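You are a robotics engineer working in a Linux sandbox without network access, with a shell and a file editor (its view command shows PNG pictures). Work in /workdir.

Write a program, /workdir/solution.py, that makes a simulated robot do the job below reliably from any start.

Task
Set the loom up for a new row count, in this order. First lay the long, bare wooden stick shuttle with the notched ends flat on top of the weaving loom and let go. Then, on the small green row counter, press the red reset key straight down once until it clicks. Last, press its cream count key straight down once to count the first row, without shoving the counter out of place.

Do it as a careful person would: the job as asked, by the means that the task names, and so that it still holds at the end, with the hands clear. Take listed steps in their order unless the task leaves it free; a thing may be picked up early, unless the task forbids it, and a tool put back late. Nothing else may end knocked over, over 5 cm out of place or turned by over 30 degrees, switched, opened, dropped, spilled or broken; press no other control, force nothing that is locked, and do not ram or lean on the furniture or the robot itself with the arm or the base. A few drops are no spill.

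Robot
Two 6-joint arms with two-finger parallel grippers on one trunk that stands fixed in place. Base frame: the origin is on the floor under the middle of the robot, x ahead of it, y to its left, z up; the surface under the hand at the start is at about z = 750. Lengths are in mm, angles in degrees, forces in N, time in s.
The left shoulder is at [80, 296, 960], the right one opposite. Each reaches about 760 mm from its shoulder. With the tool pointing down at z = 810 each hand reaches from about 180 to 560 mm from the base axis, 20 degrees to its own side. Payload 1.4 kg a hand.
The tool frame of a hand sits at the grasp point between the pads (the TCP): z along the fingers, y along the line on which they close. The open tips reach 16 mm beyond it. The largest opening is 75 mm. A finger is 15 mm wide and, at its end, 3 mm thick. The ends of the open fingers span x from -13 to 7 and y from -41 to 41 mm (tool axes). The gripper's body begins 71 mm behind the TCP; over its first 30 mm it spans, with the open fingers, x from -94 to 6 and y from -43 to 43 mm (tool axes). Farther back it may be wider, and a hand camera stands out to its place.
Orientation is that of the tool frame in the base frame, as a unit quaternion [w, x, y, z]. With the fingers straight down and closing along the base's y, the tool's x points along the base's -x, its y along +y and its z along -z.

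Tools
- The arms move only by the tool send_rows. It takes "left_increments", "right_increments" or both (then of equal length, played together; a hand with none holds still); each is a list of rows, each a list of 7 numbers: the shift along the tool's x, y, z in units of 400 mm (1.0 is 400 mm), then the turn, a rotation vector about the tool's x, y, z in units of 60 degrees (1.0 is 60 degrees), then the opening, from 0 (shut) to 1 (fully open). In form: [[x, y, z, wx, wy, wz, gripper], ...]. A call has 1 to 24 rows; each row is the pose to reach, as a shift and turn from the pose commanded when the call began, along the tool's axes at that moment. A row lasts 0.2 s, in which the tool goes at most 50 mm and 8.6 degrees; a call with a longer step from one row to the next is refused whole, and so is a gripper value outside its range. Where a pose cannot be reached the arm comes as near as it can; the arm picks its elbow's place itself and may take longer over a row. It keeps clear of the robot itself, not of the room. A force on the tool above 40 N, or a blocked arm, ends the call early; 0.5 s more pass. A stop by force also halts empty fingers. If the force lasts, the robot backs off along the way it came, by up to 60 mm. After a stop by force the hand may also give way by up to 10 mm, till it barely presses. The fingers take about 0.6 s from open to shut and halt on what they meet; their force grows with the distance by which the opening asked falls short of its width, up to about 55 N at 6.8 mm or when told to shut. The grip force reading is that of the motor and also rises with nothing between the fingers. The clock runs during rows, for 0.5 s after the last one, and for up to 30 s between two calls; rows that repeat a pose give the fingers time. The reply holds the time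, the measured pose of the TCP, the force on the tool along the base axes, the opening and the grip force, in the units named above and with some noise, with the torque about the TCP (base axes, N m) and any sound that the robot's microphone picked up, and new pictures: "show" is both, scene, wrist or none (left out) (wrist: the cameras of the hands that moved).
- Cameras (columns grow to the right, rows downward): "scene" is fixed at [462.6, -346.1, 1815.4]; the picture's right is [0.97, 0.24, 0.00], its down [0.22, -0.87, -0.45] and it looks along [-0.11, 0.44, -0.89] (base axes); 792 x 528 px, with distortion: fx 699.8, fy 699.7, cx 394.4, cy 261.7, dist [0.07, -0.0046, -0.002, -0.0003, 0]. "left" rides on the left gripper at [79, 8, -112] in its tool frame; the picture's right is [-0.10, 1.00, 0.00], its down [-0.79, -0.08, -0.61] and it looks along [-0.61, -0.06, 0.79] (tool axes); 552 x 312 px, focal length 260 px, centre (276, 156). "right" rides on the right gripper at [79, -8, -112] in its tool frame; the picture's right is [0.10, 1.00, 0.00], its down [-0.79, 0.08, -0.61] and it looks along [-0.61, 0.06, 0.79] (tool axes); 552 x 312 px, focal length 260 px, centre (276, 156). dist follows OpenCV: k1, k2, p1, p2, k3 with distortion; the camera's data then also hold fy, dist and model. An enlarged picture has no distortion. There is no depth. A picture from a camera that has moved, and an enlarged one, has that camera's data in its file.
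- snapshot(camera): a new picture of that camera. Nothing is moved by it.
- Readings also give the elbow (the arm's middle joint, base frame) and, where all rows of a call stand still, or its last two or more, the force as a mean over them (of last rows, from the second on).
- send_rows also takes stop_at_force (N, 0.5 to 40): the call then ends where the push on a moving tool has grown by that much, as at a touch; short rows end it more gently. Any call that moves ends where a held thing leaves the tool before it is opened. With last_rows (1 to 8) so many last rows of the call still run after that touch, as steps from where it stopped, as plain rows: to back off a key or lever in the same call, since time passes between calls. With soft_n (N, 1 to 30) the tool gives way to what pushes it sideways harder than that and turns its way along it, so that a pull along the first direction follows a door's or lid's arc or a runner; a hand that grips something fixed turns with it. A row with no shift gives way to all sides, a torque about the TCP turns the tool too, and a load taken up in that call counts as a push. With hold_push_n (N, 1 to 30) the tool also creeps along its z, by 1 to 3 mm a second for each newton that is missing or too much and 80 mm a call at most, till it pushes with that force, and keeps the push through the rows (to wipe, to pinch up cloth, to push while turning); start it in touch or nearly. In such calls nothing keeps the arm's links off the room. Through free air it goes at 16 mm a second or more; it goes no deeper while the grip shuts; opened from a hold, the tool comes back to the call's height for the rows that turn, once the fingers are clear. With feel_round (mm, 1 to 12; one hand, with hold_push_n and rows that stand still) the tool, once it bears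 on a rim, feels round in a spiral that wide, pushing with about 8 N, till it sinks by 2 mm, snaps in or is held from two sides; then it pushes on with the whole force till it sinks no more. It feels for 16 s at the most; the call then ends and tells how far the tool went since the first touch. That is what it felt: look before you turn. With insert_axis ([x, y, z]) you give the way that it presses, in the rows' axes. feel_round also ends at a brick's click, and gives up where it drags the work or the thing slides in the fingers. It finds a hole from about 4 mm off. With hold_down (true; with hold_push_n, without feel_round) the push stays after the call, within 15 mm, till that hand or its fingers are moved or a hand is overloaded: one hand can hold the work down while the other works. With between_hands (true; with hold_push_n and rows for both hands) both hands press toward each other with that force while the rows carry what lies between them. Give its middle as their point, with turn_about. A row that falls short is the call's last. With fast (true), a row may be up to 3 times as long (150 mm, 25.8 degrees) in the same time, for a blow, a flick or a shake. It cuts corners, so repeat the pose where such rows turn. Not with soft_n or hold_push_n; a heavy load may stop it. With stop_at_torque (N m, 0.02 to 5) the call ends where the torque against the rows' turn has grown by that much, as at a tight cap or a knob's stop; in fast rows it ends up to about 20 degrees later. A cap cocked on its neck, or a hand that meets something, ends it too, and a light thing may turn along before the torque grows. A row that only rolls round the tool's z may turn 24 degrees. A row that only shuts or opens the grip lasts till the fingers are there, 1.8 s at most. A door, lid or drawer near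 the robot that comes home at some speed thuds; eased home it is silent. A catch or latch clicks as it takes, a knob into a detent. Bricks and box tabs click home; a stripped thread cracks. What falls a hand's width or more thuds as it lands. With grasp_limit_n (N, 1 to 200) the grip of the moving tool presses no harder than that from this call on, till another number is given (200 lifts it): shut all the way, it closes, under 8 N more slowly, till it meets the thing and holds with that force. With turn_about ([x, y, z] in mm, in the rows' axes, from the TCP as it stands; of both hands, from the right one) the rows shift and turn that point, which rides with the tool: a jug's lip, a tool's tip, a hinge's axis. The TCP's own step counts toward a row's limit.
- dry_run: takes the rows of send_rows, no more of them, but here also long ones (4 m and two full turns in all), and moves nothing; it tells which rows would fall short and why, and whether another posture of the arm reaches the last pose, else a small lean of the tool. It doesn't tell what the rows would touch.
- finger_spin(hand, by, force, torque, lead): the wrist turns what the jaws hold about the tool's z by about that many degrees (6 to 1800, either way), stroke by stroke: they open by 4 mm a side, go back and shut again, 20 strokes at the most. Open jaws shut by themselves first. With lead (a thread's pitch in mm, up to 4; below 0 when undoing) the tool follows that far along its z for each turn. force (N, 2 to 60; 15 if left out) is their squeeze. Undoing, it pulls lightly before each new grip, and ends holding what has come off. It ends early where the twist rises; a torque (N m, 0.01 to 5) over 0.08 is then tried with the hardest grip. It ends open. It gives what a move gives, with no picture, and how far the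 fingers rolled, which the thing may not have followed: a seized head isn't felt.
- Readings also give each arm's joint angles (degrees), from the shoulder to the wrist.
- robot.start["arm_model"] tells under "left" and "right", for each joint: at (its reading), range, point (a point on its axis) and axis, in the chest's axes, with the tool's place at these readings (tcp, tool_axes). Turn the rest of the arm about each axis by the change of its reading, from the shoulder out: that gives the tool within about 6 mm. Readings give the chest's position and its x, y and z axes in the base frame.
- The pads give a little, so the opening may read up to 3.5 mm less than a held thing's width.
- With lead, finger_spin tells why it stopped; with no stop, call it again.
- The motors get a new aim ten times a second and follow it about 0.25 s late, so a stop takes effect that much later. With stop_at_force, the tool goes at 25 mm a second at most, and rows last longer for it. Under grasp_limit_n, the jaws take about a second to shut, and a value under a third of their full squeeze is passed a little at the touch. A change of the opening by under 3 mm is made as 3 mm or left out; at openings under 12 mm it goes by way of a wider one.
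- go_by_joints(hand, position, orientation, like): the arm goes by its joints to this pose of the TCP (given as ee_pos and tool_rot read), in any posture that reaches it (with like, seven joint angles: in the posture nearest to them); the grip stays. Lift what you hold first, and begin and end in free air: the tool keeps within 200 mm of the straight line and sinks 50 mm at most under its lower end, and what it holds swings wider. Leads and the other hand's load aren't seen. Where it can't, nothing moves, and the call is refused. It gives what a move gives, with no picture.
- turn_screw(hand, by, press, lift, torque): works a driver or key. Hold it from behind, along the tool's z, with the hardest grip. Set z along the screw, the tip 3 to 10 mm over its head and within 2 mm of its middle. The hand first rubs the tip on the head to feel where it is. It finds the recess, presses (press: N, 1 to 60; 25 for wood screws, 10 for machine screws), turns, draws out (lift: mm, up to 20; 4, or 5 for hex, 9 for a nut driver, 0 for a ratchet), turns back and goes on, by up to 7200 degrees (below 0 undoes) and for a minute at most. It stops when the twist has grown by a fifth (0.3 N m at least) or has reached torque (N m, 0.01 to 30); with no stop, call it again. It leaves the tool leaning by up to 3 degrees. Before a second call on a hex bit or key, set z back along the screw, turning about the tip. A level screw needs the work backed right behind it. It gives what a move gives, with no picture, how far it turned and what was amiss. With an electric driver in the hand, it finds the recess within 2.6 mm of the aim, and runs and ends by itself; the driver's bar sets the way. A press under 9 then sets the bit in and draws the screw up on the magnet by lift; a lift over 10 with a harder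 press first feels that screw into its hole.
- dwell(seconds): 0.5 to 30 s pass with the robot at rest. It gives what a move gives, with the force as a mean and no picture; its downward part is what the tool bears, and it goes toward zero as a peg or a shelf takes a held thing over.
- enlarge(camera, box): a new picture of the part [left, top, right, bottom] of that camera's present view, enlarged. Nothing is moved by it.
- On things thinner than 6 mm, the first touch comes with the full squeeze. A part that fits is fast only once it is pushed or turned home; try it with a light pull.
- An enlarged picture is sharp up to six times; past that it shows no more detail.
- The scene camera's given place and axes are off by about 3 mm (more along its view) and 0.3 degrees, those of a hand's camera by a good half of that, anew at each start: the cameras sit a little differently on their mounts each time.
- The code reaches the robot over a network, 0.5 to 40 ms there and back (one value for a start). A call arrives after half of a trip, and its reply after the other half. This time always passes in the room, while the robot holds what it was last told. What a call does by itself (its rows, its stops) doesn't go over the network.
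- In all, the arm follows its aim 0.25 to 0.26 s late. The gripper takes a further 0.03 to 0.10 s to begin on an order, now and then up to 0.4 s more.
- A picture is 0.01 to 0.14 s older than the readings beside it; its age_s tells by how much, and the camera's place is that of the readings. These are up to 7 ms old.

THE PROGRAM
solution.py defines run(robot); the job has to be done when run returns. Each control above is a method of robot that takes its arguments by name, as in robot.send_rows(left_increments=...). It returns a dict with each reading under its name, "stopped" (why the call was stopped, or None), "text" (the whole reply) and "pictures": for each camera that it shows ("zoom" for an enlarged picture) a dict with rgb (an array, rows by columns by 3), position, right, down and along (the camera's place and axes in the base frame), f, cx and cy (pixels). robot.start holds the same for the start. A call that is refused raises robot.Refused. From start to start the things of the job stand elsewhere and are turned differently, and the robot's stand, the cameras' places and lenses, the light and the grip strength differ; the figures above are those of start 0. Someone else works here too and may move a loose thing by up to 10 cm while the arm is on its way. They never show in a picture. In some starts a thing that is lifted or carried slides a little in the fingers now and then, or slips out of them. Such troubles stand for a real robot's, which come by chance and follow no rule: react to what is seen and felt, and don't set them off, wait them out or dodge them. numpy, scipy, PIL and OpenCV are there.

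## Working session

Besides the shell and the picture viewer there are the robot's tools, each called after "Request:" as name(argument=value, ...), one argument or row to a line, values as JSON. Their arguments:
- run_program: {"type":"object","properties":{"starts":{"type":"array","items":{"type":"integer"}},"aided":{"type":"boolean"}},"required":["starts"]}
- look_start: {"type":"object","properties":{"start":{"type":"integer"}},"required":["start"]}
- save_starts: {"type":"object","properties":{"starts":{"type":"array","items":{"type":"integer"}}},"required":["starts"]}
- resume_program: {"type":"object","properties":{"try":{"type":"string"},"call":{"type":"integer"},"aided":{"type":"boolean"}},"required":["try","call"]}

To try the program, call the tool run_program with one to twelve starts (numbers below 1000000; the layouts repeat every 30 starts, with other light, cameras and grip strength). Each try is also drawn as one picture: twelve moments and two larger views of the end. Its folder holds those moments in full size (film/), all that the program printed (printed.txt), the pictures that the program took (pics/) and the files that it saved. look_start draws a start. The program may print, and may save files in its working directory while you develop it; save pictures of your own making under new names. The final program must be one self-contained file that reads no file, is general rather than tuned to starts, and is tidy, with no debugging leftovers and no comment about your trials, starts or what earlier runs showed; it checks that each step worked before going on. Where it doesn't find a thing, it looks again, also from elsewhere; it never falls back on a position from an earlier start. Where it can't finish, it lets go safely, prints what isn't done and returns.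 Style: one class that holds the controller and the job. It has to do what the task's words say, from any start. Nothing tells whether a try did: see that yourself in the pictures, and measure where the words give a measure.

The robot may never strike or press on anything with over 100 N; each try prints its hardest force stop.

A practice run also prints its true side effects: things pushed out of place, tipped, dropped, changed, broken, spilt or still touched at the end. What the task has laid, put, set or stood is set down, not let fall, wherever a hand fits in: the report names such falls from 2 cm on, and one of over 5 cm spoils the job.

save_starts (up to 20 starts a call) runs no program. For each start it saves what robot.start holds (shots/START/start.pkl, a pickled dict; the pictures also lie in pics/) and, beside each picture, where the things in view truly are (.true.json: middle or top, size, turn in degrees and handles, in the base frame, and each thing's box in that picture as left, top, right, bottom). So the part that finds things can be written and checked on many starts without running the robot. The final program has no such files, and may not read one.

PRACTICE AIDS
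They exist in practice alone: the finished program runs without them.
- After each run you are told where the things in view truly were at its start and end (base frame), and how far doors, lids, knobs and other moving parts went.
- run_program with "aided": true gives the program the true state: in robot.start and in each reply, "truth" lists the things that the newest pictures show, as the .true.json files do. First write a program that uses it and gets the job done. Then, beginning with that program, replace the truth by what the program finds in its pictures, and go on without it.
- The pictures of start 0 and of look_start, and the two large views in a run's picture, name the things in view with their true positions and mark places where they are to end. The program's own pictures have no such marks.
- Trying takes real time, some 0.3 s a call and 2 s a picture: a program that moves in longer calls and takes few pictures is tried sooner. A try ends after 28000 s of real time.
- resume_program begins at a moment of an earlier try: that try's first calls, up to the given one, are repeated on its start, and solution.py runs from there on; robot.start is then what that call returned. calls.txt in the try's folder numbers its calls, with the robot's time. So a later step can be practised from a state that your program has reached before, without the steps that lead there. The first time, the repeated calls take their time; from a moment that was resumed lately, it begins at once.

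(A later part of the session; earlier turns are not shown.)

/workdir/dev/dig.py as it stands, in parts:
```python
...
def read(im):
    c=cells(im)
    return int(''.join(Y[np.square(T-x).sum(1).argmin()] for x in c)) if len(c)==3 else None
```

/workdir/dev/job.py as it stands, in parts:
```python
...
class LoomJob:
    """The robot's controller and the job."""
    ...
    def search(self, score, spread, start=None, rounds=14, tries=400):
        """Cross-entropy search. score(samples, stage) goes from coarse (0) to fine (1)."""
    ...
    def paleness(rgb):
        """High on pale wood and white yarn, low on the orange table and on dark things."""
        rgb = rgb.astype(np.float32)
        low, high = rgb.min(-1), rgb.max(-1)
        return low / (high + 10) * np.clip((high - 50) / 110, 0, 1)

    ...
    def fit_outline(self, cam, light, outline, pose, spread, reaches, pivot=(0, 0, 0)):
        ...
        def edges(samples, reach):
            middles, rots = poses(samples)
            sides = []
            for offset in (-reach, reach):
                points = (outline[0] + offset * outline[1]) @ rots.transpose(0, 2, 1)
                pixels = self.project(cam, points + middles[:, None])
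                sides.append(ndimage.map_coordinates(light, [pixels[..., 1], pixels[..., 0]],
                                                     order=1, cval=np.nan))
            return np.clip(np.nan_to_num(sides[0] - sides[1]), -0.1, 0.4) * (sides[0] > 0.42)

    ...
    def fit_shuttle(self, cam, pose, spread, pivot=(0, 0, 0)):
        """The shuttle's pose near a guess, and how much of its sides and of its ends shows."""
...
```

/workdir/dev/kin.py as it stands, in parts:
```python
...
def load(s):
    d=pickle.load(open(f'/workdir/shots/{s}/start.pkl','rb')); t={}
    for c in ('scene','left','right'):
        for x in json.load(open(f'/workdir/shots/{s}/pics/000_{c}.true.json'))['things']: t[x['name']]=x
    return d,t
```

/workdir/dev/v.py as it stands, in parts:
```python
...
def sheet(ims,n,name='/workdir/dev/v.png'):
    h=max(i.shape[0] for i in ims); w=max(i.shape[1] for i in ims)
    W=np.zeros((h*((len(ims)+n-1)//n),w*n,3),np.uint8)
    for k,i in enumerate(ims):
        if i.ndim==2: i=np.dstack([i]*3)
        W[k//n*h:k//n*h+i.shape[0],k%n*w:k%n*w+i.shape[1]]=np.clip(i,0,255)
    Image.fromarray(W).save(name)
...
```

Request:
run_program(
  starts=[0,7,2,4,18,20,43],
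  aided=true,
)

```text
start 0: the program ran to its end; ended at 156 s after 128 calls; force stops 0; side effects: none; picture: runs/019_start0/film.png
truly, at the start (base frame, mm): long stick shuttle middle [574.0, -32.0, 753.0], turned -180.0 degrees; weaving loom middle [494.0, 294.0, 763.0], turned -14.0 degrees; row counter reset key middle [301.0, -10.0, 771.0], slid to -0.0 (shut 0.0, open 2.0); row counter count key middle [301.0, -44.0, 771.0], slid to -0.0 (shut 0.0, open 2.0); yellow weft yarn middle [353.0, 199.0, 766.0]; yellow weft yarn middle [352.0, 200.0, 766.0]; yellow weft yarn middle [330.0, 195.0, 768.0]; yellow weft yarn middle [327.0, 196.0, 768.0]; yellow weft yarn middle [341.0, 211.0, 759.0]; yellow weft yarn middle [338.0, 215.0, 758.0]; white weft yarn middle [385.0, 155.0, 757.0]; white weft yarn middle [383.0, 154.0, 757.0]; copper weaving needle middle [413.0, 107.0, 752.0], turned 6.0 degrees; warp thread middle [550.0, 212.0, 773.0]; warp thread middle [551.0, 217.0, 773.0]; warp thread middle [553.0, 223.0, 773.0]
truly, at the end (base frame, mm): long stick shuttle middle [513.0, 305.0, 774.0], turned -105.0 degrees; weaving loom middle [494.0, 294.0, 763.0], turned -14.0 degrees; row counter reset key middle [301.0, -10.0, 771.0], slid to -0.0 (shut 0.0, open 2.0); row counter count key middle [301.0, -44.0, 771.0], slid to -0.0 (shut 0.0, open 2.0); kitchen scale middle [340.0, -510.0, 759.0], turned 90.0 degrees; thin cream skein middle [300.0, 637.0, 763.0]; small green yarn ball middle [351.0, 573.0, 764.0]; speckled white skein middle [269.0, 701.0, 771.0]; pale green skein middle [313.0, 710.0, 766.0]; white skein middle [403.0, 618.0, 769.0]; kitchen scale tare button middle [426.0, -455.0, 769.0], slid to -0.0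 (shut 0.0, open 2.0); small red skein middle [360.0, 713.0, 758.0]; thick straw skein middle [367.0, 745.0, 777.0]; small shuttle with beige yarn middle [354.0, -304.0, 755.0], turned -170.0 degrees; small shuttle with white yarn middle [342.0, -252.0, 755.0], turned -174.0 degrees; knot of waste yarn middle [466.0, -333.0, 758.0]
truly, parts that move: row counter reset key slides from 0 (shut) to 2 (open) mm: -0 at the start, -0 to 1.5 on the way, -0 at the end; row counter count key slides from 0 (shut) to 2 (open) mm: -0 at the start, -0 to 1.5 on the way, -0 at the end; kitchen scale tare button slides from 0 (shut) to 2 (open) mm: -0 at the start, -0 to -0 on the way, -0 at the end; warp beam wing nut turns from 0 (shut) to 180 (open) degrees: 0 at the start, 0 to 0 on the way, 0 at the end; cloth beam wing nut turns from 0 (shut) to 180 (open) degrees: 0 at the start, 0 to 0 on the way, 0 at the end
The shuttle lies on the loom and the counter is at row 1.

start 7: the program ran to its end; ended at 144 s after 124 calls; force stops 0; side effects: none; picture: runs/019_start7/film.png
truly, at the start (base frame, mm): long stick shuttle middle [509.0, -38.0, 753.0], turned -177.0 degrees; weaving loom middle [494.0, 244.0, 763.0], turned -14.0 degrees; row counter reset key middle [301.0, -60.0, 771.0], slid to -0.0 (shut 0.0, open 2.0); row counter count key middle [301.0, -94.0, 771.0], slid to -0.0 (shut 0.0, open 2.0); yellow weft yarn middle [330.0, 145.0, 768.0]; yellow weft yarn middle [327.0, 146.0, 768.0]; yellow weft yarn middle [353.0, 149.0, 766.0]; yellow weft yarn middle [352.0, 150.0, 766.0]; yellow weft yarn middle [341.0, 161.0, 759.0]; yellow weft yarn middle [338.0, 165.0, 758.0]; white weft yarn middle [383.0, 104.0, 757.0]; white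 weft yarn middle [385.0, 105.0, 757.0]; copper weaving needle middle [326.0, 55.0, 753.0], turned -87.0 degrees; copper weaving needle middle [413.0, 57.0, 752.0], turned 6.0 degrees; row counter middle [290.0, -80.0, 759.0], turned 90.0 degrees; small shuttle with yellow yarn middle [330.0, -250.0, 755.0], turned -178.0 degrees
truly, at the end (base frame, mm): long stick shuttle middle [515.0, 249.0, 774.0], turned -104.0 degrees; weaving loom middle [494.0, 244.0, 763.0], turned -14.0 degrees; row counter reset key middle [301.0, -60.0, 771.0], slid to -0.0 (shut 0.0, open 2.0); row counter count key middle [301.0, -94.0, 771.0], slid to -0.0 (shut 0.0, open 2.0); thin cream skein middle [300.0, 587.0, 763.0]; speckled white skein middle [269.0, 651.0, 771.0]; kitchen scale middle [340.0, -560.0, 759.0], turned 90.0 degrees; small green yarn ball middle [351.0, 523.0, 764.0]; pale green skein middle [313.0, 660.0, 766.0]; white skein middle [403.0, 568.0, 769.0]; small red skein middle [360.0, 663.0, 758.0]; kitchen scale tare button middle [426.0, -505.0, 769.0], slid to -0.0 (shut 0.0, open 2.0); thick straw skein middle [367.0, 695.0, 777.0]; small shuttle with beige yarn middle [354.0, -354.0, 755.0], turned -170.0 degrees; grey and orange skein middle [351.0, 784.0, 767.0]; small shuttle with white yarn middle [342.0, -302.0, 755.0], turned -174.0 degrees
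truly, parts that move: row counter reset key slides from 0 (shut) to 2 (open) mm: -0 at the start, -0 to 1.5 on the way, -0 at the end; row counter count key slides from 0 (shut) to 2 (open) mm: -0 at the start, -0 to 1.5 on the way, -0 at the end; kitchen scale tare button slides from 0 (shut) to 2 (open) mm: -0 at the start, -0 to -0 on the way, -0 at the end; warp beam wing nut turns from 0 (shut) to 180 (open) degrees: 0 at the start, 0 to 0 on the way, 0 at the end; cloth beam wing nut turns from 0 (shut) to 180 (open) degrees: 0 at the start, 0 to 0 on the way, 0 at the end
The shuttle lies on the loom and the counter is at row 1.

start 2: the program ran to its end; ended at 146 s after 122 calls; force stops 0; side effects: none; picture: runs/019_start2/film.png
truly, at the start (base frame, mm): long stick shuttle middle [535.0, 17.0, 753.0], turned 172.0 degrees; weaving loom middle [544.0, 294.0, 763.0], turned -14.0 degrees; row counter reset key middle [351.0, -10.0, 771.0], slid to -0.0 (shut 0.0, open 2.0); row counter count key middle [351.0, -44.0, 771.0], slid to -0.0 (shut 0.0, open 2.0); small shuttle with yellow yarn middle [380.0, -200.0, 755.0], turned -178.0 degrees; row counter middle [340.0, -30.0, 759.0], turned 90.0 degrees; small shuttle with white yarn middle [392.0, -252.0, 755.0], turned -174.0 degrees; cloth beam wing nut middle [286.0, 179.0, 764.0], turned to 0.0 degrees (shut 0.0, open 180.0); yellow weft yarn middle [377.0, 196.0, 768.0]; yellow weft yarn middle [380.0, 195.0, 768.0]; yellow weft yarn middle [403.0, 199.0, 766.0]; yellow weft yarn middle [402.0, 200.0, 766.0]; copper weaving needle middle [376.0, 105.0, 753.0], turned -87.0 degrees; yellow weft yarn middle [388.0, 215.0, 758.0]; yellow weft yarn middle [391.0,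 211.0, 759.0]; small shuttle with beige yarn middle [404.0, -304.0, 755.0], turned -170.0 degrees
truly, at the end (base frame, mm): long stick shuttle middle [547.0, 296.0, 775.0], turned -104.0 degrees; weaving loom middle [544.0, 294.0, 763.0], turned -14.0 degrees; row counter reset key middle [351.0, -10.0, 771.0], slid to -0.0 (shut 0.0, open 2.0); row counter count key middle [351.0, -44.0, 771.0], slid to -0.0 (shut 0.0, open 2.0); kitchen scale middle [390.0, -510.0, 759.0], turned 90.0 degrees; thin cream skein middle [351.0, 637.0, 763.0]; small green yarn ball middle [401.0, 572.0, 764.0]; speckled white skein middle [319.0, 701.0, 771.0]; pale green skein middle [363.0, 710.0, 766.0]; white skein middle [453.0, 618.0, 769.0]; kitchen scale tare button middle [476.0, -455.0, 769.0], slid to -0.0 (shut 0.0, open 2.0); small red skein middle [411.0, 713.0, 758.0]; thick straw skein middle [417.0, 744.0, 777.0]; small shuttle with beige yarn middle [404.0, -304.0, 755.0], turned -170.0 degrees; small shuttle with white yarn middle [392.0, -252.0, 755.0], turned -174.0 degrees; knot of waste yarn middle [515.0, -333.0, 758.0]
truly, parts that move: row counter reset key slides from 0 (shut) to 2 (open) mm: -0 at the start, -0 to 1.5 on the way, -0 at the end; row counter count key slides from 0 (shut) to 2 (open) mm: -0 at the start, -0 to 1.5 on the way, -0 at the end; cloth beam wing nut turns from 0 (shut) to 180 (open) degrees: 0 at the start, 0 to 0 on the way, 0 at the end; kitchen scale tare button slides from 0 (shut) to 2 (open) mm: -0 at the start, -0 to -0 on the way, -0 at the end; warp beam wing nut turns from 0 (shut) to 180 (open) degrees: 0 at the start, 0 to 0 on the way, 0 at the end
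The shuttle lies on the loom and the counter is at row 1.

start 4: the program ran to its end; ended at 144 s after 121 calls; force stops 0; side effects: none; picture: runs/019_start4/film.png
truly, at the start (base frame, mm): long stick shuttle middle [566.0, 3.0, 753.0], turned -7.0 degrees; weaving loom middle [494.0, 294.0, 763.0], turned -14.0 degrees; row counter reset key middle [301.0, -10.0, 771.0], slid to -0.0 (shut 0.0, open 2.0); row counter count key middle [301.0, -44.0, 771.0], slid to -0.0 (shut 0.0, open 2.0); row counter middle [290.0, -30.0, 759.0], turned 90.0 degrees; small shuttle with yellow yarn middle [330.0, -200.0, 755.0], turned -178.0 degrees; yellow weft yarn middle [327.0, 196.0, 768.0]; yellow weft yarn middle [330.0, 195.0, 768.0]; cloth beam wing nut middle [236.0, 179.0, 764.0], turned to 0.0 degrees (shut 0.0, open 180.0); small shuttle with white yarn middle [342.0, -252.0, 755.0], turned -174.0 degrees; yellow weft yarn middle [353.0, 199.0, 766.0]; yellow weft yarn middle [352.0, 200.0, 766.0]; copper weaving needle middle [326.0, 105.0, 753.0], turned -87.0 degrees; yellow weft yarn middle [338.0, 215.0, 758.0]; yellow weft yarn middle [341.0, 211.0, 759.0]; long silver weaving needle middle [510.0, -125.0, 752.0], turned 90.0 degrees
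truly, at the end (base frame, mm): long stick shuttle middle [517.0, 303.0, 774.0], turned 75.0 degrees; weaving loom middle [494.0, 294.0, 763.0], turned -14.0 degrees; row counter reset key middle [301.0, -10.0, 771.0], slid to -0.0 (shut 0.0, open 2.0); row counter count key middle [301.0, -44.0, 771.0], slid to -0.0 (shut 0.0, open 2.0); kitchen scale middle [340.0, -510.0, 759.0], turned 90.0 degrees; thin cream skein middle [301.0, 637.0, 763.0]; small green yarn ball middle [351.0, 572.0, 764.0]; speckled white skein middle [269.0, 701.0, 771.0]; white skein middle [403.0, 618.0, 769.0]; pale green skein middle [313.0, 710.0, 766.0]; kitchen scale tare button middle [426.0, -455.0, 769.0], slid to -0.0 (shut 0.0, open 2.0); small red skein middle [361.0, 713.0, 758.0]; thick straw skein middle [367.0, 744.0, 777.0]; small shuttle with beige yarn middle [354.0, -304.0, 755.0], turned -170.0 degrees; small shuttle with white yarn middle [342.0, -252.0, 755.0], turned -174.0 degrees; knot of waste yarn middle [465.0, -333.0, 758.0]
truly, parts that move: row counter reset key slides from 0 (shut) to 2 (open) mm: -0 at the start, -0 to 1.5 on the way, -0 at the end; row counter count key slides from 0 (shut) to 2 (open) mm: -0 at the start, -0 to 1.5 on the way, -0 at the end; cloth beam wing nut turns from 0 (shut) to 180 (open) degrees: 0 at the start, 0 to 0 on the way, 0 at the end; kitchen scale tare button slides from 0 (shut) to 2 (open) mm: -0 at the start, -0 to -0 on the way, -0 at the end; warp beam wing nut turns from 0 (shut) to 180 (open) degrees: 0 at the start, 0 to 0 on the way, 0 at the end
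The shuttle lies on the loom and the counter is at row 1.

start 18: the program ran to its end; ended at 150 s after 124 calls; force stops 0; side effects: none; picture: runs/019_start18/film.png
truly, at the start (base frame, mm): long stick shuttle middle [490.0, -56.0, 753.0], turned -6.0 degrees; weaving loom middle [444.0, 244.0, 763.0], turned -14.0 degrees; row counter reset key middle [251.0, -60.0, 771.0], slid to -0.0 (shut 0.0, open 2.0); row counter count key middle [251.0, -94.0, 771.0], slid to -0.0 (shut 0.0, open 2.0); yellow weft yarn middle [303.0, 149.0, 766.0]; yellow weft yarn middle [302.0, 150.0, 766.0]; yellow weft yarn middle [291.0, 161.0, 759.0]; warp thread middle [503.0, 173.0, 773.0]; yellow weft yarn middle [288.0, 165.0, 758.0]; warp thread middle [502.0, 167.0, 773.0]; warp thread middle [505.0, 177.0, 773.0]; warp thread middle [500.0, 162.0, 773.0]; warp thread middle [507.0, 183.0, 773.0]; yellow weft yarn middle [280.0, 145.0, 768.0]; warp thread middle [508.0, 187.0, 773.0]; warp thread middle [510.0, 193.0, 773.0]
truly, at the end (base frame, mm): long stick shuttle middle [471.0, 248.0, 774.0], turned 76.0 degrees; weaving loom middle [444.0, 244.0, 763.0], turned -14.0 degrees; row counter reset key middle [251.0, -60.0, 771.0], slid to -0.0 (shut 0.0, open 2.0); row counter count key middle [251.0, -94.0, 771.0], slid to -0.0 (shut 0.0, open 2.0); kitchen scale middle [290.0, -560.0, 759.0], turned 90.0 degrees; thin cream skein middle [251.0, 587.0, 763.0]; small green yarn ball middle [301.0, 522.0, 764.0]; speckled white skein middle [219.0, 651.0, 771.0]; kitchen scale tare button middle [376.0, -505.0, 769.0], slid to -0.0 (shut 0.0, open 2.0); white skein middle [353.0, 568.0, 769.0]; pale green skein middle [263.0,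 660.0, 766.0]; small red skein middle [311.0, 663.0, 758.0]; thick straw skein middle [317.0, 694.0, 777.0]; small shuttle with beige yarn middle [304.0, -354.0, 755.0], turned -170.0 degrees; knot of waste yarn middle [415.0, -383.0, 758.0]; rubber stamp middle [490.0, -490.0, 789.0], turned 95.0 degrees
truly, parts that move: row counter reset key slides from 0 (shut) to 2 (open) mm: -0 at the start, -0 to 1.5 on the way, -0 at the end; row counter count key slides from 0 (shut) to 2 (open) mm: -0 at the start, -0 to 1.5 on the way, -0 at the end; kitchen scale tare button slides from 0 (shut) to 2 (open) mm: -0 at the start, -0 to -0 on the way, -0 at the end; warp beam wing nut turns from 0 (shut) to 180 (open) degrees: 0 at the start, 0 to 0 on the way, 0 at the end; cloth beam wing nut turns from 0 (shut) to 180 (open) degrees: 0 at the start, 0 to 0 on the way, 0 at the end
The shuttle lies on the loom and the counter is at row 1.

start 20: the program ran to its end; ended at 107 s after 98 calls; force stops 0; side effects: none; picture: runs/019_start20/film.png
truly, at the start (base frame, mm): long stick shuttle middle [480.0, 11.0, 753.0], turned 6.0 degrees; weaving loom middle [494.0, 294.0, 763.0], turned -14.0 degrees; row counter reset key middle [301.0, -10.0, 771.0], slid to -0.0 (shut 0.0, open 2.0); row counter count key middle [301.0, -44.0, 771.0], slid to -0.0 (shut 0.0, open 2.0); row counter middle [290.0, -30.0, 759.0], turned 90.0 degrees; small shuttle with yellow yarn middle [330.0, -200.0, 755.0], turned -178.0 degrees; copper weaving needle middle [326.0, 105.0, 753.0], turned -87.0 degrees; small shuttle with white yarn middle [342.0, -252.0, 755.0], turned -174.0 degrees; long silver weaving needle middle [510.0, -125.0, 752.0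], turned 90.0 degrees; yellow weft yarn middle [327.0, 196.0, 768.0]; copper weaving needle middle [413.0, 107.0, 752.0], turned 6.0 degrees; yellow weft yarn middle [330.0, 195.0, 768.0]; yellow weft yarn middle [353.0, 199.0, 766.0]; yellow weft yarn middle [352.0, 200.0, 766.0]; yellow weft yarn middle [338.0, 215.0, 758.0]; yellow weft yarn middle [341.0, 211.0, 759.0]
truly, at the end (base frame, mm): long stick shuttle middle [522.0, 296.0, 774.0], turned 74.0 degrees; weaving loom middle [494.0, 294.0, 763.0], turned -14.0 degrees; row counter reset key middle [301.0, -10.0, 771.0], slid to -0.0 (shut 0.0, open 2.0); row counter count key middle [301.0, -44.0, 771.0], slid to -0.0 (shut 0.0, open 2.0); kitchen scale middle [340.0, -510.0, 759.0], turned 90.0 degrees; small green yarn ball middle [351.0, 572.0, 764.0]; thin cream skein middle [301.0, 637.0, 763.0]; speckled white skein middle [269.0, 701.0, 771.0]; white skein middle [403.0, 618.0, 769.0]; pale green skein middle [313.0, 710.0, 766.0]; kitchen scale tare button middle [426.0, -455.0, 769.0], slid to -0.0 (shut 0.0, open 2.0); small red skein middle [361.0, 713.0, 758.0]; thick straw skein middle [367.0, 744.0, 777.0]; small shuttle with beige yarn middle [354.0, -304.0, 755.0], turned -170.0 degrees; small shuttle with white yarn middle [342.0, -252.0, 755.0], turned -174.0 degrees; knot of waste yarn middle [465.0, -333.0, 758.0]
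truly, parts that move: row counter reset key slides from 0 (shut) to 2 (open) mm: -0 at the start, -0 to 1.5 on the way, -0 at the end; row counter count key slides from 0 (shut) to 2 (open) mm: -0 at the start, -0 to 1.5 on the way, -0 at the end; kitchen scale tare button slides from 0 (shut) to 2 (open) mm: -0 at the start, -0 to -0 on the way, -0 at the end; warp beam wing nut turns from 0 (shut) to 180 (open) degrees: 0 at the start, 0 to 0 on the way, 0 at the end; cloth beam wing nut turns from 0 (shut) to 180 (open) degrees: 0 at the start, 0 to 0 on the way, 0 at the end
The shuttle lies on the loom and the counter is at row 1.

start 43: the program ran to its end; ended at 189 s after 144 calls; force stops 0; side effects: none; picture: runs/019_start43/film.png
truly, at the start (base frame, mm): long stick shuttle middle [507.0, -33.0, 753.0], turned 8.0 degrees; weaving loom middle [494.0, 244.0, 763.0], turned -14.0 degrees; row counter reset key middle [301.0, -60.0, 771.0], slid to -0.0 (shut 0.0, open 2.0); row counter count key middle [301.0, -94.0, 771.0], slid to -0.0 (shut 0.0, open 2.0); yellow weft yarn middle [327.0, 146.0, 768.0]; yellow weft yarn middle [330.0, 145.0, 768.0]; yellow weft yarn middle [353.0, 149.0, 766.0]; yellow weft yarn middle [352.0, 150.0, 766.0]; cloth beam wing nut middle [236.0, 129.0, 764.0], turned to 0.0 degrees (shut 0.0, open 180.0); yellow weft yarn middle [341.0, 161.0, 759.0]; yellow weft yarn middle [338.0, 165.0, 758.0]; white weft yarn middle [383.0, 104.0, 757.0]; white weft yarn middle [385.0, 104.0, 757.0]; copper weaving needle middle [326.0, 55.0, 753.0], turned -87.0 degrees; row counter middle [290.0, -80.0, 759.0], turned 90.0 degrees; small shuttle with yellow yarn middle [330.0, -250.0, 755.0],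 turned -178.0 degrees
truly, at the end (base frame, mm): long stick shuttle middle [521.0, 258.0, 774.0], turned 76.0 degrees; weaving loom middle [494.0, 244.0, 763.0], turned -14.0 degrees; row counter reset key middle [301.0, -60.0, 771.0], slid to -0.0 (shut 0.0, open 2.0); row counter count key middle [301.0, -94.0, 771.0], slid to -0.0 (shut 0.0, open 2.0); thin cream skein middle [301.0, 587.0, 763.0]; speckled white skein middle [269.0, 651.0, 771.0]; kitchen scale middle [340.0, -560.0, 759.0], turned 90.0 degrees; small green yarn ball middle [351.0, 522.0, 764.0]; pale green skein middle [313.0, 660.0, 766.0]; white skein middle [403.0, 568.0, 769.0]; small red skein middle [361.0, 663.0, 758.0]; thick straw skein middle [367.0, 694.0, 777.0]; kitchen scale tare button middle [426.0, -505.0, 769.0], slid to -0.0 (shut 0.0, open 2.0); small shuttle with beige yarn middle [354.0, -354.0, 755.0], turned -170.0 degrees; small shuttle with white yarn middle [342.0, -302.0, 755.0], turned -174.0 degrees; grey and orange skein middle [351.0, 784.0, 767.0]
truly, parts that move: row counter reset key slides from 0 (shut) to 2 (open) mm: -0 at the start, -0 to 1.5 on the way, -0 at the end; row counter count key slides from 0 (shut) to 2 (open) mm: -0 at the start, -0 to 1.5 on the way, -0 at the end; cloth beam wing nut turns from 0 (shut) to 180 (open) degrees: 0 at the start, 0 to 0 on the way, 0 at the end; kitchen scale tare button slides from 0 (shut) to 2 (open) mm: -0 at the start, -0 to -0 on the way, -0 at the end; warp beam wing nut turns from 0 (shut) to 180 (open) degrees: 0 at the start, 0 to 0 on the way, 0 at the end
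The shuttle lies on the loom and the counter is at row 1.
```

```bash
cd /workdir; cat > dev/sum2.py <<'E'
import sys,glob,re
for d in sorted(glob.glob('/workdir/runs/'+sys.argv[1])):
    out=[]; carrying=False
    for l in open(d+'/trace.txt'):
        l=l.rstrip()
        m=re.search(r'snapshot (\w+) \[\(\[(.*?)\], ([-\d.]+), (\d+)\)',l)
        if m:
            v=[round(float(x)) for x in m.group(2).split(',')]; tr=f"{v[0]},{v[1]},{v[2]}/{round(float(m.group(3)))}/{m.group(4)}"
            if m.group(1)=='scene' and (not out or 'S('+tr not in ''.join(out[-3:])): out.append(f"S({tr})")
        if l.startswith('sight_held'): out.append(f"z{v[2]}/{m0}" if (m0:=tr.split('/')[-1]) else '')
        if l.startswith('plan') and 'None' not in l:
            g=re.search(r'\(\(\[(.*?)\] R\[(.*?)\]\) \((\d+ \d+)\)',l); n=[round(float(x)) for x in (g.group(1)+','+g.group(2)).split(',')]
            out.append(f"\n  plan {n} g({g.group(3)})")
        if l.startswith('sight_shuttle'):
            g=re.search(r'-> \(\[(.*?)\] R\[(.*?)\]',l)
            if not g: out.append('sight!')
            elif abs(float(g.group(1).split(',')[2])-757)>.1: out.append('sight'+str([round(float(x)) for x in (g.group(1)+','+g.group(2)).split(',')]))
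        if l.startswith('touch_down'): out.append('td'+re.search(r'-> ([-\d.]+)',l).group(1)[:-1])
        if re.match(r'(pick|carry|lay|press|hover|take_fix) .*-> False',l): out.append(l.split()[0]+'!')
        if re.match(r'(find_\w+|confirm_shuttle) .*-> None',l): out.append(l.split()[0]+'!')
        if l.startswith('swing_clear') and not prev.lstrip().count('mean force'): out.append('SWUNG')
        if 'FORCED' in l: out.append('DROP')
        if 'left the tool' in l: out.append('SLIP')
        if 'out of reach' in l: out.append('oor')
        if re.search(r'w[\d.]+ stopped',l) and 'left the tool' not in l: out.append('STOP')
        if l.startswith('sight_counter'): out.append(l.split()[-2].strip(')'))
        if 'click' in l: out.append('c%d'%l.count('click'))
        if 'Traceback' in l: out.append('TRACEBACK')
        prev=l
    print('==',d.split('/')[-1],' '.join(out))
E
python3 dev/sum2.py '019_*'
```

```text
== 019_start0 S(574,-32,753/-180/0) 
  plan [572, -30, 757, 0, 0, 0] g(32 30) td-2.0 z842/2 z799/6 DROP carry! S(455,53,753/-170/0) 
  plan [454, 55, 757, 10, 0, 0] g(0 10) td-2.0 SWUNG z834/0 z833/1 z831/1 z831/1 z840/3 z797/2 td-6.4 S(513,305,774/-105/1) 0?? 0?? c1 000 000 c1 001
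== 019_start18 S(490,-56,753/-6/0) 
  plan [493, -72, 757, -7, 0, 0] g(16 25) td0.5 z827/1 z830/1 z830/2 z831/2 DROP carry! S(428,162,777/58/2) 
  plan [431, 147, 780, 58, 2, 0] g(0 10) sight[431, 146, 779, 58, 2, -2] take_fix! sight[430, 149, 780, 58, 2, -1] td-6.0 z835/2 z844/2 z841/1 z801/0 td-7.6 S(471,248,774/76/1) 0?? 0?? c1 000 000 c1 001
== 019_start2 S(535,17,753/172/0) 
  plan [541, 21, 757, -8, 0, 0] g(0 25) td-0.5 z827/0 z832/1 z829/2 DROP carry! S(481,95,771/-162/13) 
  plan [487, 98, 773, 18, -7, 10] g(0 10) sight[488, 97, 772, 18, -7, 10] sight[493, 101, 772, 19, -6, 10] td-5.8 z842/12 z841/1 z850/2 z802/1 td-7.5 S(547,296,775/-104/1) 0?? 0?? c1 000 000 c1 001
== 019_start20 S(480,11,753/6/0) 
  plan [483, 19, 757, 6, 0, 0] g(0 10) td-2.8 z836/0 z831/0 z830/0 z832/1 z836/1 z795/1 td-6.5 S(522,296,774/74/1) 0?? 0?? c1 000 000 c1 001
== 019_start4 S(566,3,753/-7/0) 
  plan [568, 3, 757, -7, 0, 0] g(0 30) td-0.8 z831/0 z834/1 z832/0 z841/1 DROP carry! S(464,187,778/50/3) 
  plan [466, 187, 780, 50, 1, 0] g(0 10) sight[466, 184, 783, 50, 1, -1] sight[466, 186, 783, 51, 1, -1] td-5.6 z837/22 z858/16 z851/17 z802/18 td2.0 S(517,303,774/75/0) 0?? 0?? c1 000 000 c1 001
== 019_start43 S(507,-33,753/8/0) 
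  plan [513, -32, 757, 8, 0, 0] g(16 25) take_fix! take_fix! td-2.6 z836/2 z831/4 z833/5 DROP carry! S(443,69,777/64/11) 
  plan [448, 69, 778, 64, -10, 0] g(0 10) take_fix! sight[445, 78, 781, 58, -4, 2] take_fix! sight! pick! S(443,69,777/64/11) 
  plan [448, 69, 778, 64, -10, 2] g(0 10) sight[446, 63, 777, 63, -4, 1] sight[448, 68, 778, 65, -4, 1] td2.4 z827/11 z831/8 z838/7 z796/7 td-1.3 S(521,258,774/76/1) 0?? 0?? c1 000 000 c1 001
== 019_start7 S(509,-38,753/-177/0) 
  plan [495, -29, 757, 3, 0, 0] g(0 25) td-3.1 z834/0 z835/1 z832/2 DROP carry! S(450,65,776/-139/12) 
  plan [437, 72, 778, 41, -9, 7] g(0 10) sight[440, 73, 775, 40, -12, 8] sight[442, 74, 777, 40, -10, 9] td-0.5 z834/12 z837/2 z846/3 z800/2 td-6.4 S(515,249,774/-104/0) 0?? 0?? c1 000 000 c1 001
```

```bash
cd /workdir; grep -m1 "pick (left" -A12 runs/019_start0/trace.txt | cut -c1-170; echo; grep -n "pick (left" runs/019_start4/trace.txt; awk '/FORCED/{f=1} f' runs/019_start4/trace.txt | sed -n '24,70p' | cut -c1-170 | grep -v "^sight_held\|take_fix"; python3 - <<'E'
import pickle
L=pickle.load(open('/workdir/runs/019_start0/log.pkl','rb'))
for i in range(22,31): print(i,L[i]['left_joint angles'],L[i]['left_ee_pos'])
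E
```

```text
pick (left ([571.6, -30.0, 757.0] R[0.3, -0.0, 0.0]) (32 30)) -> True [2.9s]
    #26 t37.5 l n6 [530.0, -16.3, 806.2] F[-1.7, 0.2, -2.6] w26.2  
    #27 t38.9 l n3 [542.8, -28.1, 851.2] F[-2.4, 2.0, -1.1] w26.2  
    #28 snapshot left [([575.0, -32.0, 842.0], -180.0, 2)]
sight_held (left) -> None [0.4s]
   held ([-25.7, 0.0, 25.9] R[180.0, -30.0, 180.0])
    #29 t40.8 l n5 [463.5, 13.1, 853.1] F[-3.8, 3.5, -0.9] w26.2  
    #30 snapshot left [([457.0, 50.0, 799.0], -167.0, 6)]
sight_held (left) -> None [0.3s]
   held ([-25.7, 0.0, 25.9] R[180.0, -30.0, 180.0])
FORCED DROP
    #31 t42.8 l n5 [378.0, 57.3, 843.6] F[1.5, -1.8, -2.6] w45.2  
carry (left ([516.4, 300.1, 778.5] R[75.7, 0.0, 0.0])) -> False [0.8s]

39:pick (left ([568.5, 3.3, 757.0] R[-6.8, 0.0, -0.0]) (0 30)) -> True [3.1s]
99:pick (left ([466.4, 186.6, 780.3] R[50.5, 0.8, -0.4]) (0 10)) -> True [3.1s]
    #46 t72.7 l n1 [463.6, 186.1, 821.5] F[-0.3, -1.2, 1.8] w45.9  
hover (left ([467.3, 186.2, 792.3] R[-129.3, 8.7, -178.9]) 26) -> True [0.0s]
    #47 snapshot left [([464.0, 187.0, 778.0], 50.0, 3)]
   fix [4.4, -1.0, -1.9, -0.1, 0.2, 0.7]
    #48 enlarge scene [([464.0, 187.0, 778.0], 50.0, 3)]
sight_shuttle (left ([465.6, 183.9, 782.7] R[50.5, 1.3, -1.0]) 3) -> ([466.4, 186.3, 782.6] R[50.6, 1.3, -1.0]) [1.5s]
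    #49 t75.1 l n2 [463.4, 187.7, 813.6] F[-4.7, -0.7, 1.0] w45.9  
    #50 t75.8 l n1 [463.6, 188.9, 810.8] F[0.1, 0.1, 1.6] w45.9  
    #51 t76.5 l n1 [462.6, 189.5, 805.4] F[4.7, -2.3, -0.8] w45.9  
hover (left ([468.1, 188.6, 792.3] R[-129.2, 8.7, -179.0]) 13) -> True [0.0s]
    #52 t77.2 l n1 [464.9, 188.4, 802.5] F[4.0, -1.2, 0.6] w45.9  
    #53 t78.0 l n1 [464.3, 189.1, 799.0] F[-0.3, -0.4, 2.7] w45.9  
    #54 t78.7 l n1 [464.1, 189.3, 796.8] F[1.1, -0.3, 2.3] w45.9  
    #55 t79.4 l n1 [464.2, 189.2, 793.9] F[0.3, 0.2, 1.5] w45.9  
    #56 t80.1 l n1 [464.4, 189.2, 791.2] F[-0.6, -0.6, 2.2] w45.9  
    #57 t80.8 l n1 [464.4, 189.0, 789.1] F[0.0, -0.9, 2.4] w45.9  
touch_down (left ([468.1, 188.6, 792.3] R[-129.2, 8.7, -179.0]) 5) -> -5.62 [0.1s]
    #58 t82.3 l n4 [463.2, 189.7, 787.0] F[1.5, -1.2, 2.0] w26.4  ['left_mean force: [0.63, -0.46, 1.48]', 'right_mean force: [1.01, -0.6, -0.02]']
pick (left ([466.4, 186.6, 780.3] R[50.5, 0.8, -0.4]) (0 10)) -> True [3.1s]
    #59 t83.7 l n4 [454.6, 188.6, 827.4] F[0.6, -1.6, -5.7] w26.4  
    #60 t84.6 l n2 [456.3, 187.0, 846.0] F[3.3, -1.1, -3.9] w26.4  
    #61 snapshot left [([454.0, 186.0, 837.0], 50.0, 22)]
   held ([4.3, 0.0, 9.1] R[180.0, -10.0, 180.0])
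    #62 t86.3 l n4 [502.3, 251.2, 865.9] F[-6.3, 0.3, -0.5] w26.4  
    #63 snapshot left [([502.0, 250.0, 858.0], 62.0, 16)]
   held ([4.3, 0.0, 9.1] R[180.0, -10.0, 180.0])
    #64 t88.1 l n4 [517.5, 307.5, 858.9] F[-2.7, -0.3, 1.1] w26.4  
carry (left ([521.3, 301.7, 778.5] R[75.8, 0.0, 0.0])) -> True [0.9s]
    #65 snapshot left [([517.0, 306.0, 851.0], 76.0, 17)]
   held ([4.3, 0.0, 9.1] R[180.0, -10.0, 180.0])
    #66 t89.7 l n4 [519.2, 306.1, 838.0] F[-0.6, 0.1, 0.7] w26.4  
    #67 t90.8 l n3 [520.2, 306.3, 820.9] F[-0.3, -0.1, 2.1] w26.4  
    #68 t91.5 l n1 [516.8, 305.7, 813.0] F[0.1, 0.4, 1.2] w26.4  
    #69 t92.2 l n1 [517.5, 305.5, 809.5] F[-1.6, -0.4, 0.4] w26.4  
hover (left ([521.9, 304.3, 788.2] R[-104.2, 10.0, -180.0]) 18) -> True [0.0s]
    #70 snapshot left [([517.0, 304.0, 802.0], 76.0, 18)]
   held ([4.3, 0.0, 9.1] R[180.0, -10.0, 180.0])
    #71 t93.3 l n1 [518.5, 305.1, 804.8] F[2.1, -0.3, 1.0] w26.4  
    #72 t94.0 l n1 [517.9, 305.5, 801.2] F[4.5, 0.0, 0.4] w26.4  
hover (left ([521.9, 304.3, 788.2] R[-104.2, 10.0, -180.0]) 9) -> True [0.0s]
    #73 t94.7 l n1 [518.0, 305.5, 799.9] F[1.6, -0.7, 3.4] w26.4  
    #74 t95.4 l n1 [517.7, 305.7, 798.9] F[0.7, -0.2, 4.6] w26.4  
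22 [36.6, 73.3, 0.0, 38.7, 46.8, 107.4, 36.1] [537.4, -23.7, 762.7]
23 [36.7, 73.5, 0.0, 38.5, 47.0, 107.4, 36.2] [537.0, -24.2, 762.5]
24 [36.6, 73.5, 0.0, 38.4, 47.0, 107.4, 36.1] [537.5, -23.6, 762.4]
25 [36.6, 73.7, 0.0, 38.1, 46.7, 107.5, 36.0] [539.5, -24.6, 762.6]
26 [36.5, 77.9, 0.0, 18.7, 66.1, 107.5, 35.9] [530.0, -16.3, 806.2]
27 [36.6, 72.5, 0.0, 20.5, 63.4, 107.3, 36.0] [542.8, -28.1, 851.2]Traceback (most recent call last):
  File "<stdin>", line 3, in <module>
KeyError: 'left_joint angles'
```

```bash
cd /workdir/dev; python3 - <<'E'
from v import *
from job import *
L=pickle.load(open('/workdir/runs/019_start0/log.pkl','rb'))
for i in (27,28,29,30,31):
    r=L[i]
    if r.get('pictures'):
        c=r['pictures']['left']; q=L[i-1]; w,x,y,z=q['left_tool_rot']; R=Rotation.from_quat([x,y,z,w]).as_matrix()
        print(i,'cam',np.round(c['position']),'expected',np.round(q['left_ee_pos']+R@[79,8,-112]),c.get('age_s'),r['text'][:200])
    else: print(i,r['time_s'],r['left_joint angles'],r['left_ee_pos'])
ims=[L[i]['pictures']['left']['rgb'] for i in (28,30)]
L=pickle.load(open('/workdir/runs/019_start4/log.pkl','rb'))
ims+=[L[i]['pictures']['left']['rgb'] for i in (47,61,63,70)]
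sheet(ims,2)
E
```

```text
27 38.9 [36.6, 72.5, 0.0, 20.5, 63.4, 107.3, 36.0] [542.8, -28.1, 851.2]
28 cam [418. -24. 911.] expected [419. -25. 911.] 0.02 taken
29 40.8 [39.1, 44.4, 0.0, 72.5, 46.1, 112.3, 51.2] [463.5, 13.1, 853.1]
30 cam [342. -11. 916.] expected [344. -12. 915.] 0.018 taken
31 42.8 [42.6, 31.0, 0.0, 96.4, 46.1, 116.1, 68.9] [378.0, 57.3, 843.6]
```

View /workdir/dev/v.png

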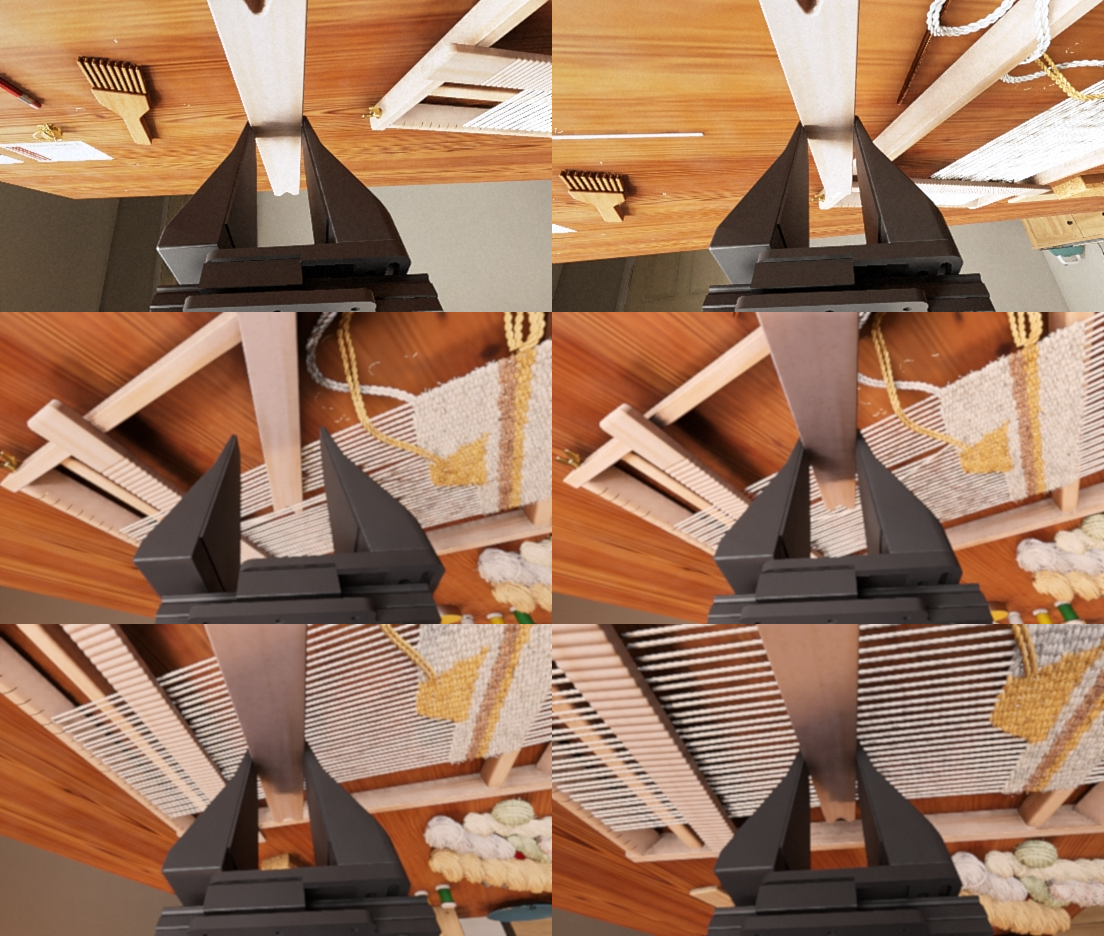

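```bash
cd /workdir/dev; cat > t10.py <<'E'
from v import *
from job import *
import glob,re
class Rb: pass
data=[]
for d in sorted(glob.glob('/workdir/runs/01[6-9]_start*')):
    try: F=pickle.load(open(d+'/fits.pkl','rb')); L=pickle.load(open(d+'/log.pkl','rb'))
    except Exception: continue
    for name,n,a,r in F:
        if name=='fit_shuttle' and len(a)==4:
            t=[t for t in L[n].get('truth') or [] if 'long stick' in t['name']]
            data.append((d.split('/')[-1],n,a,t[0]['tilt'] if t else -1,r))
pickle.dump(data,open('/tmp/held.pkl','wb'))
print(len(data))
ok=[x for x in data if x[4][1]>0.55]; print('found',len(ok))
for d,n,a,t,r in data:
    sw=Rotation.from_matrix(a[1][1].T@r[0][1]).as_rotvec(degrees=True)[1]
    if t>5 or abs(sw)>5 and r[1]>.55: print(d,n,'tilt',t,'swing %.1f sides %.2f ends %.2f'%(sw,r[1],r[2]))
print(np.percentile([x[4][1] for x in data],[5,10,25,50,75]))
E
python3 t10.py
```

```text
198
found 162
016_start21 73 tilt 2 swing 5.1 sides 0.63 ends 0.33
016_start52 112 tilt 8 swing 7.5 sides 0.72 ends 0.29
016_start52 114 tilt 10 swing 1.6 sides 0.65 ends 0.29
016_start52 116 tilt 9 swing 1.3 sides 0.70 ends 0.25
016_start52 118 tilt 9 swing 2.5 sides 0.75 ends 0.21
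016_start52 123 tilt 9 swing 0.9 sides 0.68 ends 0.08
017_start51 51 tilt 20 swing 20.5 sides 1.00 ends 0.50
017_start51 57 tilt 2 swing 6.9 sides 0.68 ends 0.17
019_start0 30 tilt 6 swing 1.7 sides 0.95 ends 0.17
019_start2 58 tilt 12 swing -3.0 sides 0.52 ends 0.50
019_start4 61 tilt 22 swing -5.1 sides 0.30 ends 0.17
019_start4 63 tilt 16 swing 14.4 sides 0.27 ends 0.12
019_start4 65 tilt 17 swing 17.2 sides 0.32 ends 0.50
019_start4 70 tilt 18 swing 6.3 sides 0.17 ends 0.12
019_start43 81 tilt 11 swing -6.0 sides 0.52 ends 0.25
019_start43 83 tilt 8 swing -2.5 sides 0.62 ends 0.50
019_start43 85 tilt 7 swing -0.6 sides 0.72 ends 0.50
019_start43 90 tilt 7 swing -2.1 sides 0.53 ends 0.42
019_start7 63 tilt 12 swing 1.8 sides 0.58 ends 0.29
[0.43333333 0.51666667 0.6        0.71666667 0.84583333]
```

```bash
cd /workdir/dev; cat > t11.py <<'E'
from v import *
import importlib,re,types
src=open('job.py').read()
var=sys.argv[1]
if 'a' in var: src=src.replace("(sides[0] > 0.42)","(sides[0] > 0.3)")
if 'b' in var: src=src.replace("np.clip((high - 50) / 110, 0, 1)","np.clip((high - 30) / 80, 0, 1)")
if 'c' in var: src=src.replace("np.clip(np.nan_to_num(sides[0] - sides[1]), -0.1, 0.4)","np.clip(np.abs(np.nan_to_num(sides[0] - sides[1])), -0.1, 0.4)")
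m=types.ModuleType('j'); exec(src,m.__dict__); Rotation=m.Rotation
j=m.LoomJob.__new__(m.LoomJob); j.rng=np.random.default_rng(0)
data=pickle.load(open('/tmp/held.pkl','rb')); S=[]
for d,n,a,t,r0 in data:
    r=j.fit_shuttle(a[0],a[1],[8,1,1.2,.5,9,.7],a[3]); S.append(r[1])
    sw=Rotation.from_matrix(a[1][1].T@r[0][1]).as_rotvec(degrees=True)[1]
    if t>10 or abs(sw)>5.5: print(var,d,n,'tilt',t,'swing %.1f sides %.2f ends %.2f'%(sw,r[1],r[2]))
print(var,np.percentile(S,[5,10,25,50,75]).round(2))
E
export OMP_NUM_THREADS=1; python3 t11.py b > /tmp/b.txt & python3 t11.py bc > /tmp/c.txt; wait; cat /tmp/b.txt /tmp/c.txt
```

```text
b 016_start21 73 tilt 2 swing 6.9 sides 0.70 ends 0.33
b 016_start21 83 tilt 3 swing 37.6 sides 0.72 ends 0.04
b 016_start52 112 tilt 8 swing 7.4 sides 0.72 ends 0.29
b 017_start51 51 tilt 20 swing 20.5 sides 1.00 ends 0.46
b 017_start51 53 tilt 3 swing 17.4 sides 0.67 ends 0.21
b 017_start6 30 tilt 1 swing -21.3 sides 0.40 ends 0.21
b 018_start29 36 tilt 1 swing -13.5 sides 0.38 ends 0.21
b 018_start8 42 tilt 1 swing -10.5 sides 0.45 ends 0.12
b 018_start8 44 tilt 1 swing -8.1 sides 0.35 ends 0.25
b 018_start8 51 tilt 1 swing -11.6 sides 0.42 ends 0.21
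b 019_start2 58 tilt 12 swing -2.9 sides 0.52 ends 0.50
b 019_start2 60 tilt 1 swing -9.4 sides 0.47 ends 0.21
b 019_start2 67 tilt 1 swing 29.1 sides 0.77 ends 0.08
b 019_start20 35 tilt 0 swing -7.3 sides 0.47 ends 0.29
b 019_start4 61 tilt 22 swing -11.1 sides 0.28 ends 0.29
b 019_start4 63 tilt 16 swing 12.5 sides 0.20 ends 0.17
b 019_start4 65 tilt 17 swing 22.1 sides 0.37 ends 0.33
b 019_start4 70 tilt 18 swing 3.3 sides 0.15 ends 0.21
b 019_start43 81 tilt 11 swing -8.6 sides 0.47 ends 0.21
b 019_start43 83 tilt 8 swing -5.8 sides 0.47 ends 0.29
b 019_start7 63 tilt 12 swing 1.6 sides 0.52 ends 0.29
b [0.41 0.49 0.62 0.72 0.85]
bc 016_start21 73 tilt 2 swing 6.7 sides 0.68 ends 0.33
bc 016_start21 83 tilt 3 swing 37.5 sides 0.72 ends 0.04
bc 016_start52 112 tilt 8 swing 7.4 sides 0.73 ends 0.29
bc 017_start51 51 tilt 20 swing 20.5 sides 1.00 ends 0.50
bc 017_start51 53 tilt 3 swing 17.6 sides 0.73 ends 0.29
bc 017_start51 57 tilt 2 swing 6.9 sides 0.70 ends 0.17
bc 017_start52 72 tilt 3 swing 23.2 sides 0.62 ends 0.29
bc 018_start27 90 tilt 1 swing 28.1 sides 0.72 ends 0.42
bc 018_start29 36 tilt 1 swing -7.3 sides 0.47 ends 0.29
bc 018_start8 44 tilt 1 swing -6.2 sides 0.43 ends 0.29
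bc 019_start2 58 tilt 12 swing -2.9 sides 0.52 ends 0.50
bc 019_start2 60 tilt 1 swing -9.2 sides 0.47 ends 0.25
bc 019_start2 67 tilt 1 swing 28.8 sides 0.77 ends 0.08
bc 019_start20 35 tilt 0 swing -9.7 sides 0.43 ends 0.33
bc 019_start4 61 tilt 22 swing -5.6 sides 0.30 ends 0.17
bc 019_start4 63 tilt 16 swing 18.2 sides 0.50 ends 0.00
bc 019_start4 65 tilt 17 swing 21.1 sides 0.50 ends 0.33
bc 019_start4 70 tilt 18 swing 3.1 sides 0.20 ends 0.25
bc 019_start43 81 tilt 11 swing -8.6 sides 0.52 ends 0.21
bc 019_start7 63 tilt 12 swing 1.6 sides 0.53 ends 0.29
bc [0.5  0.57 0.67 0.77 0.88]
```

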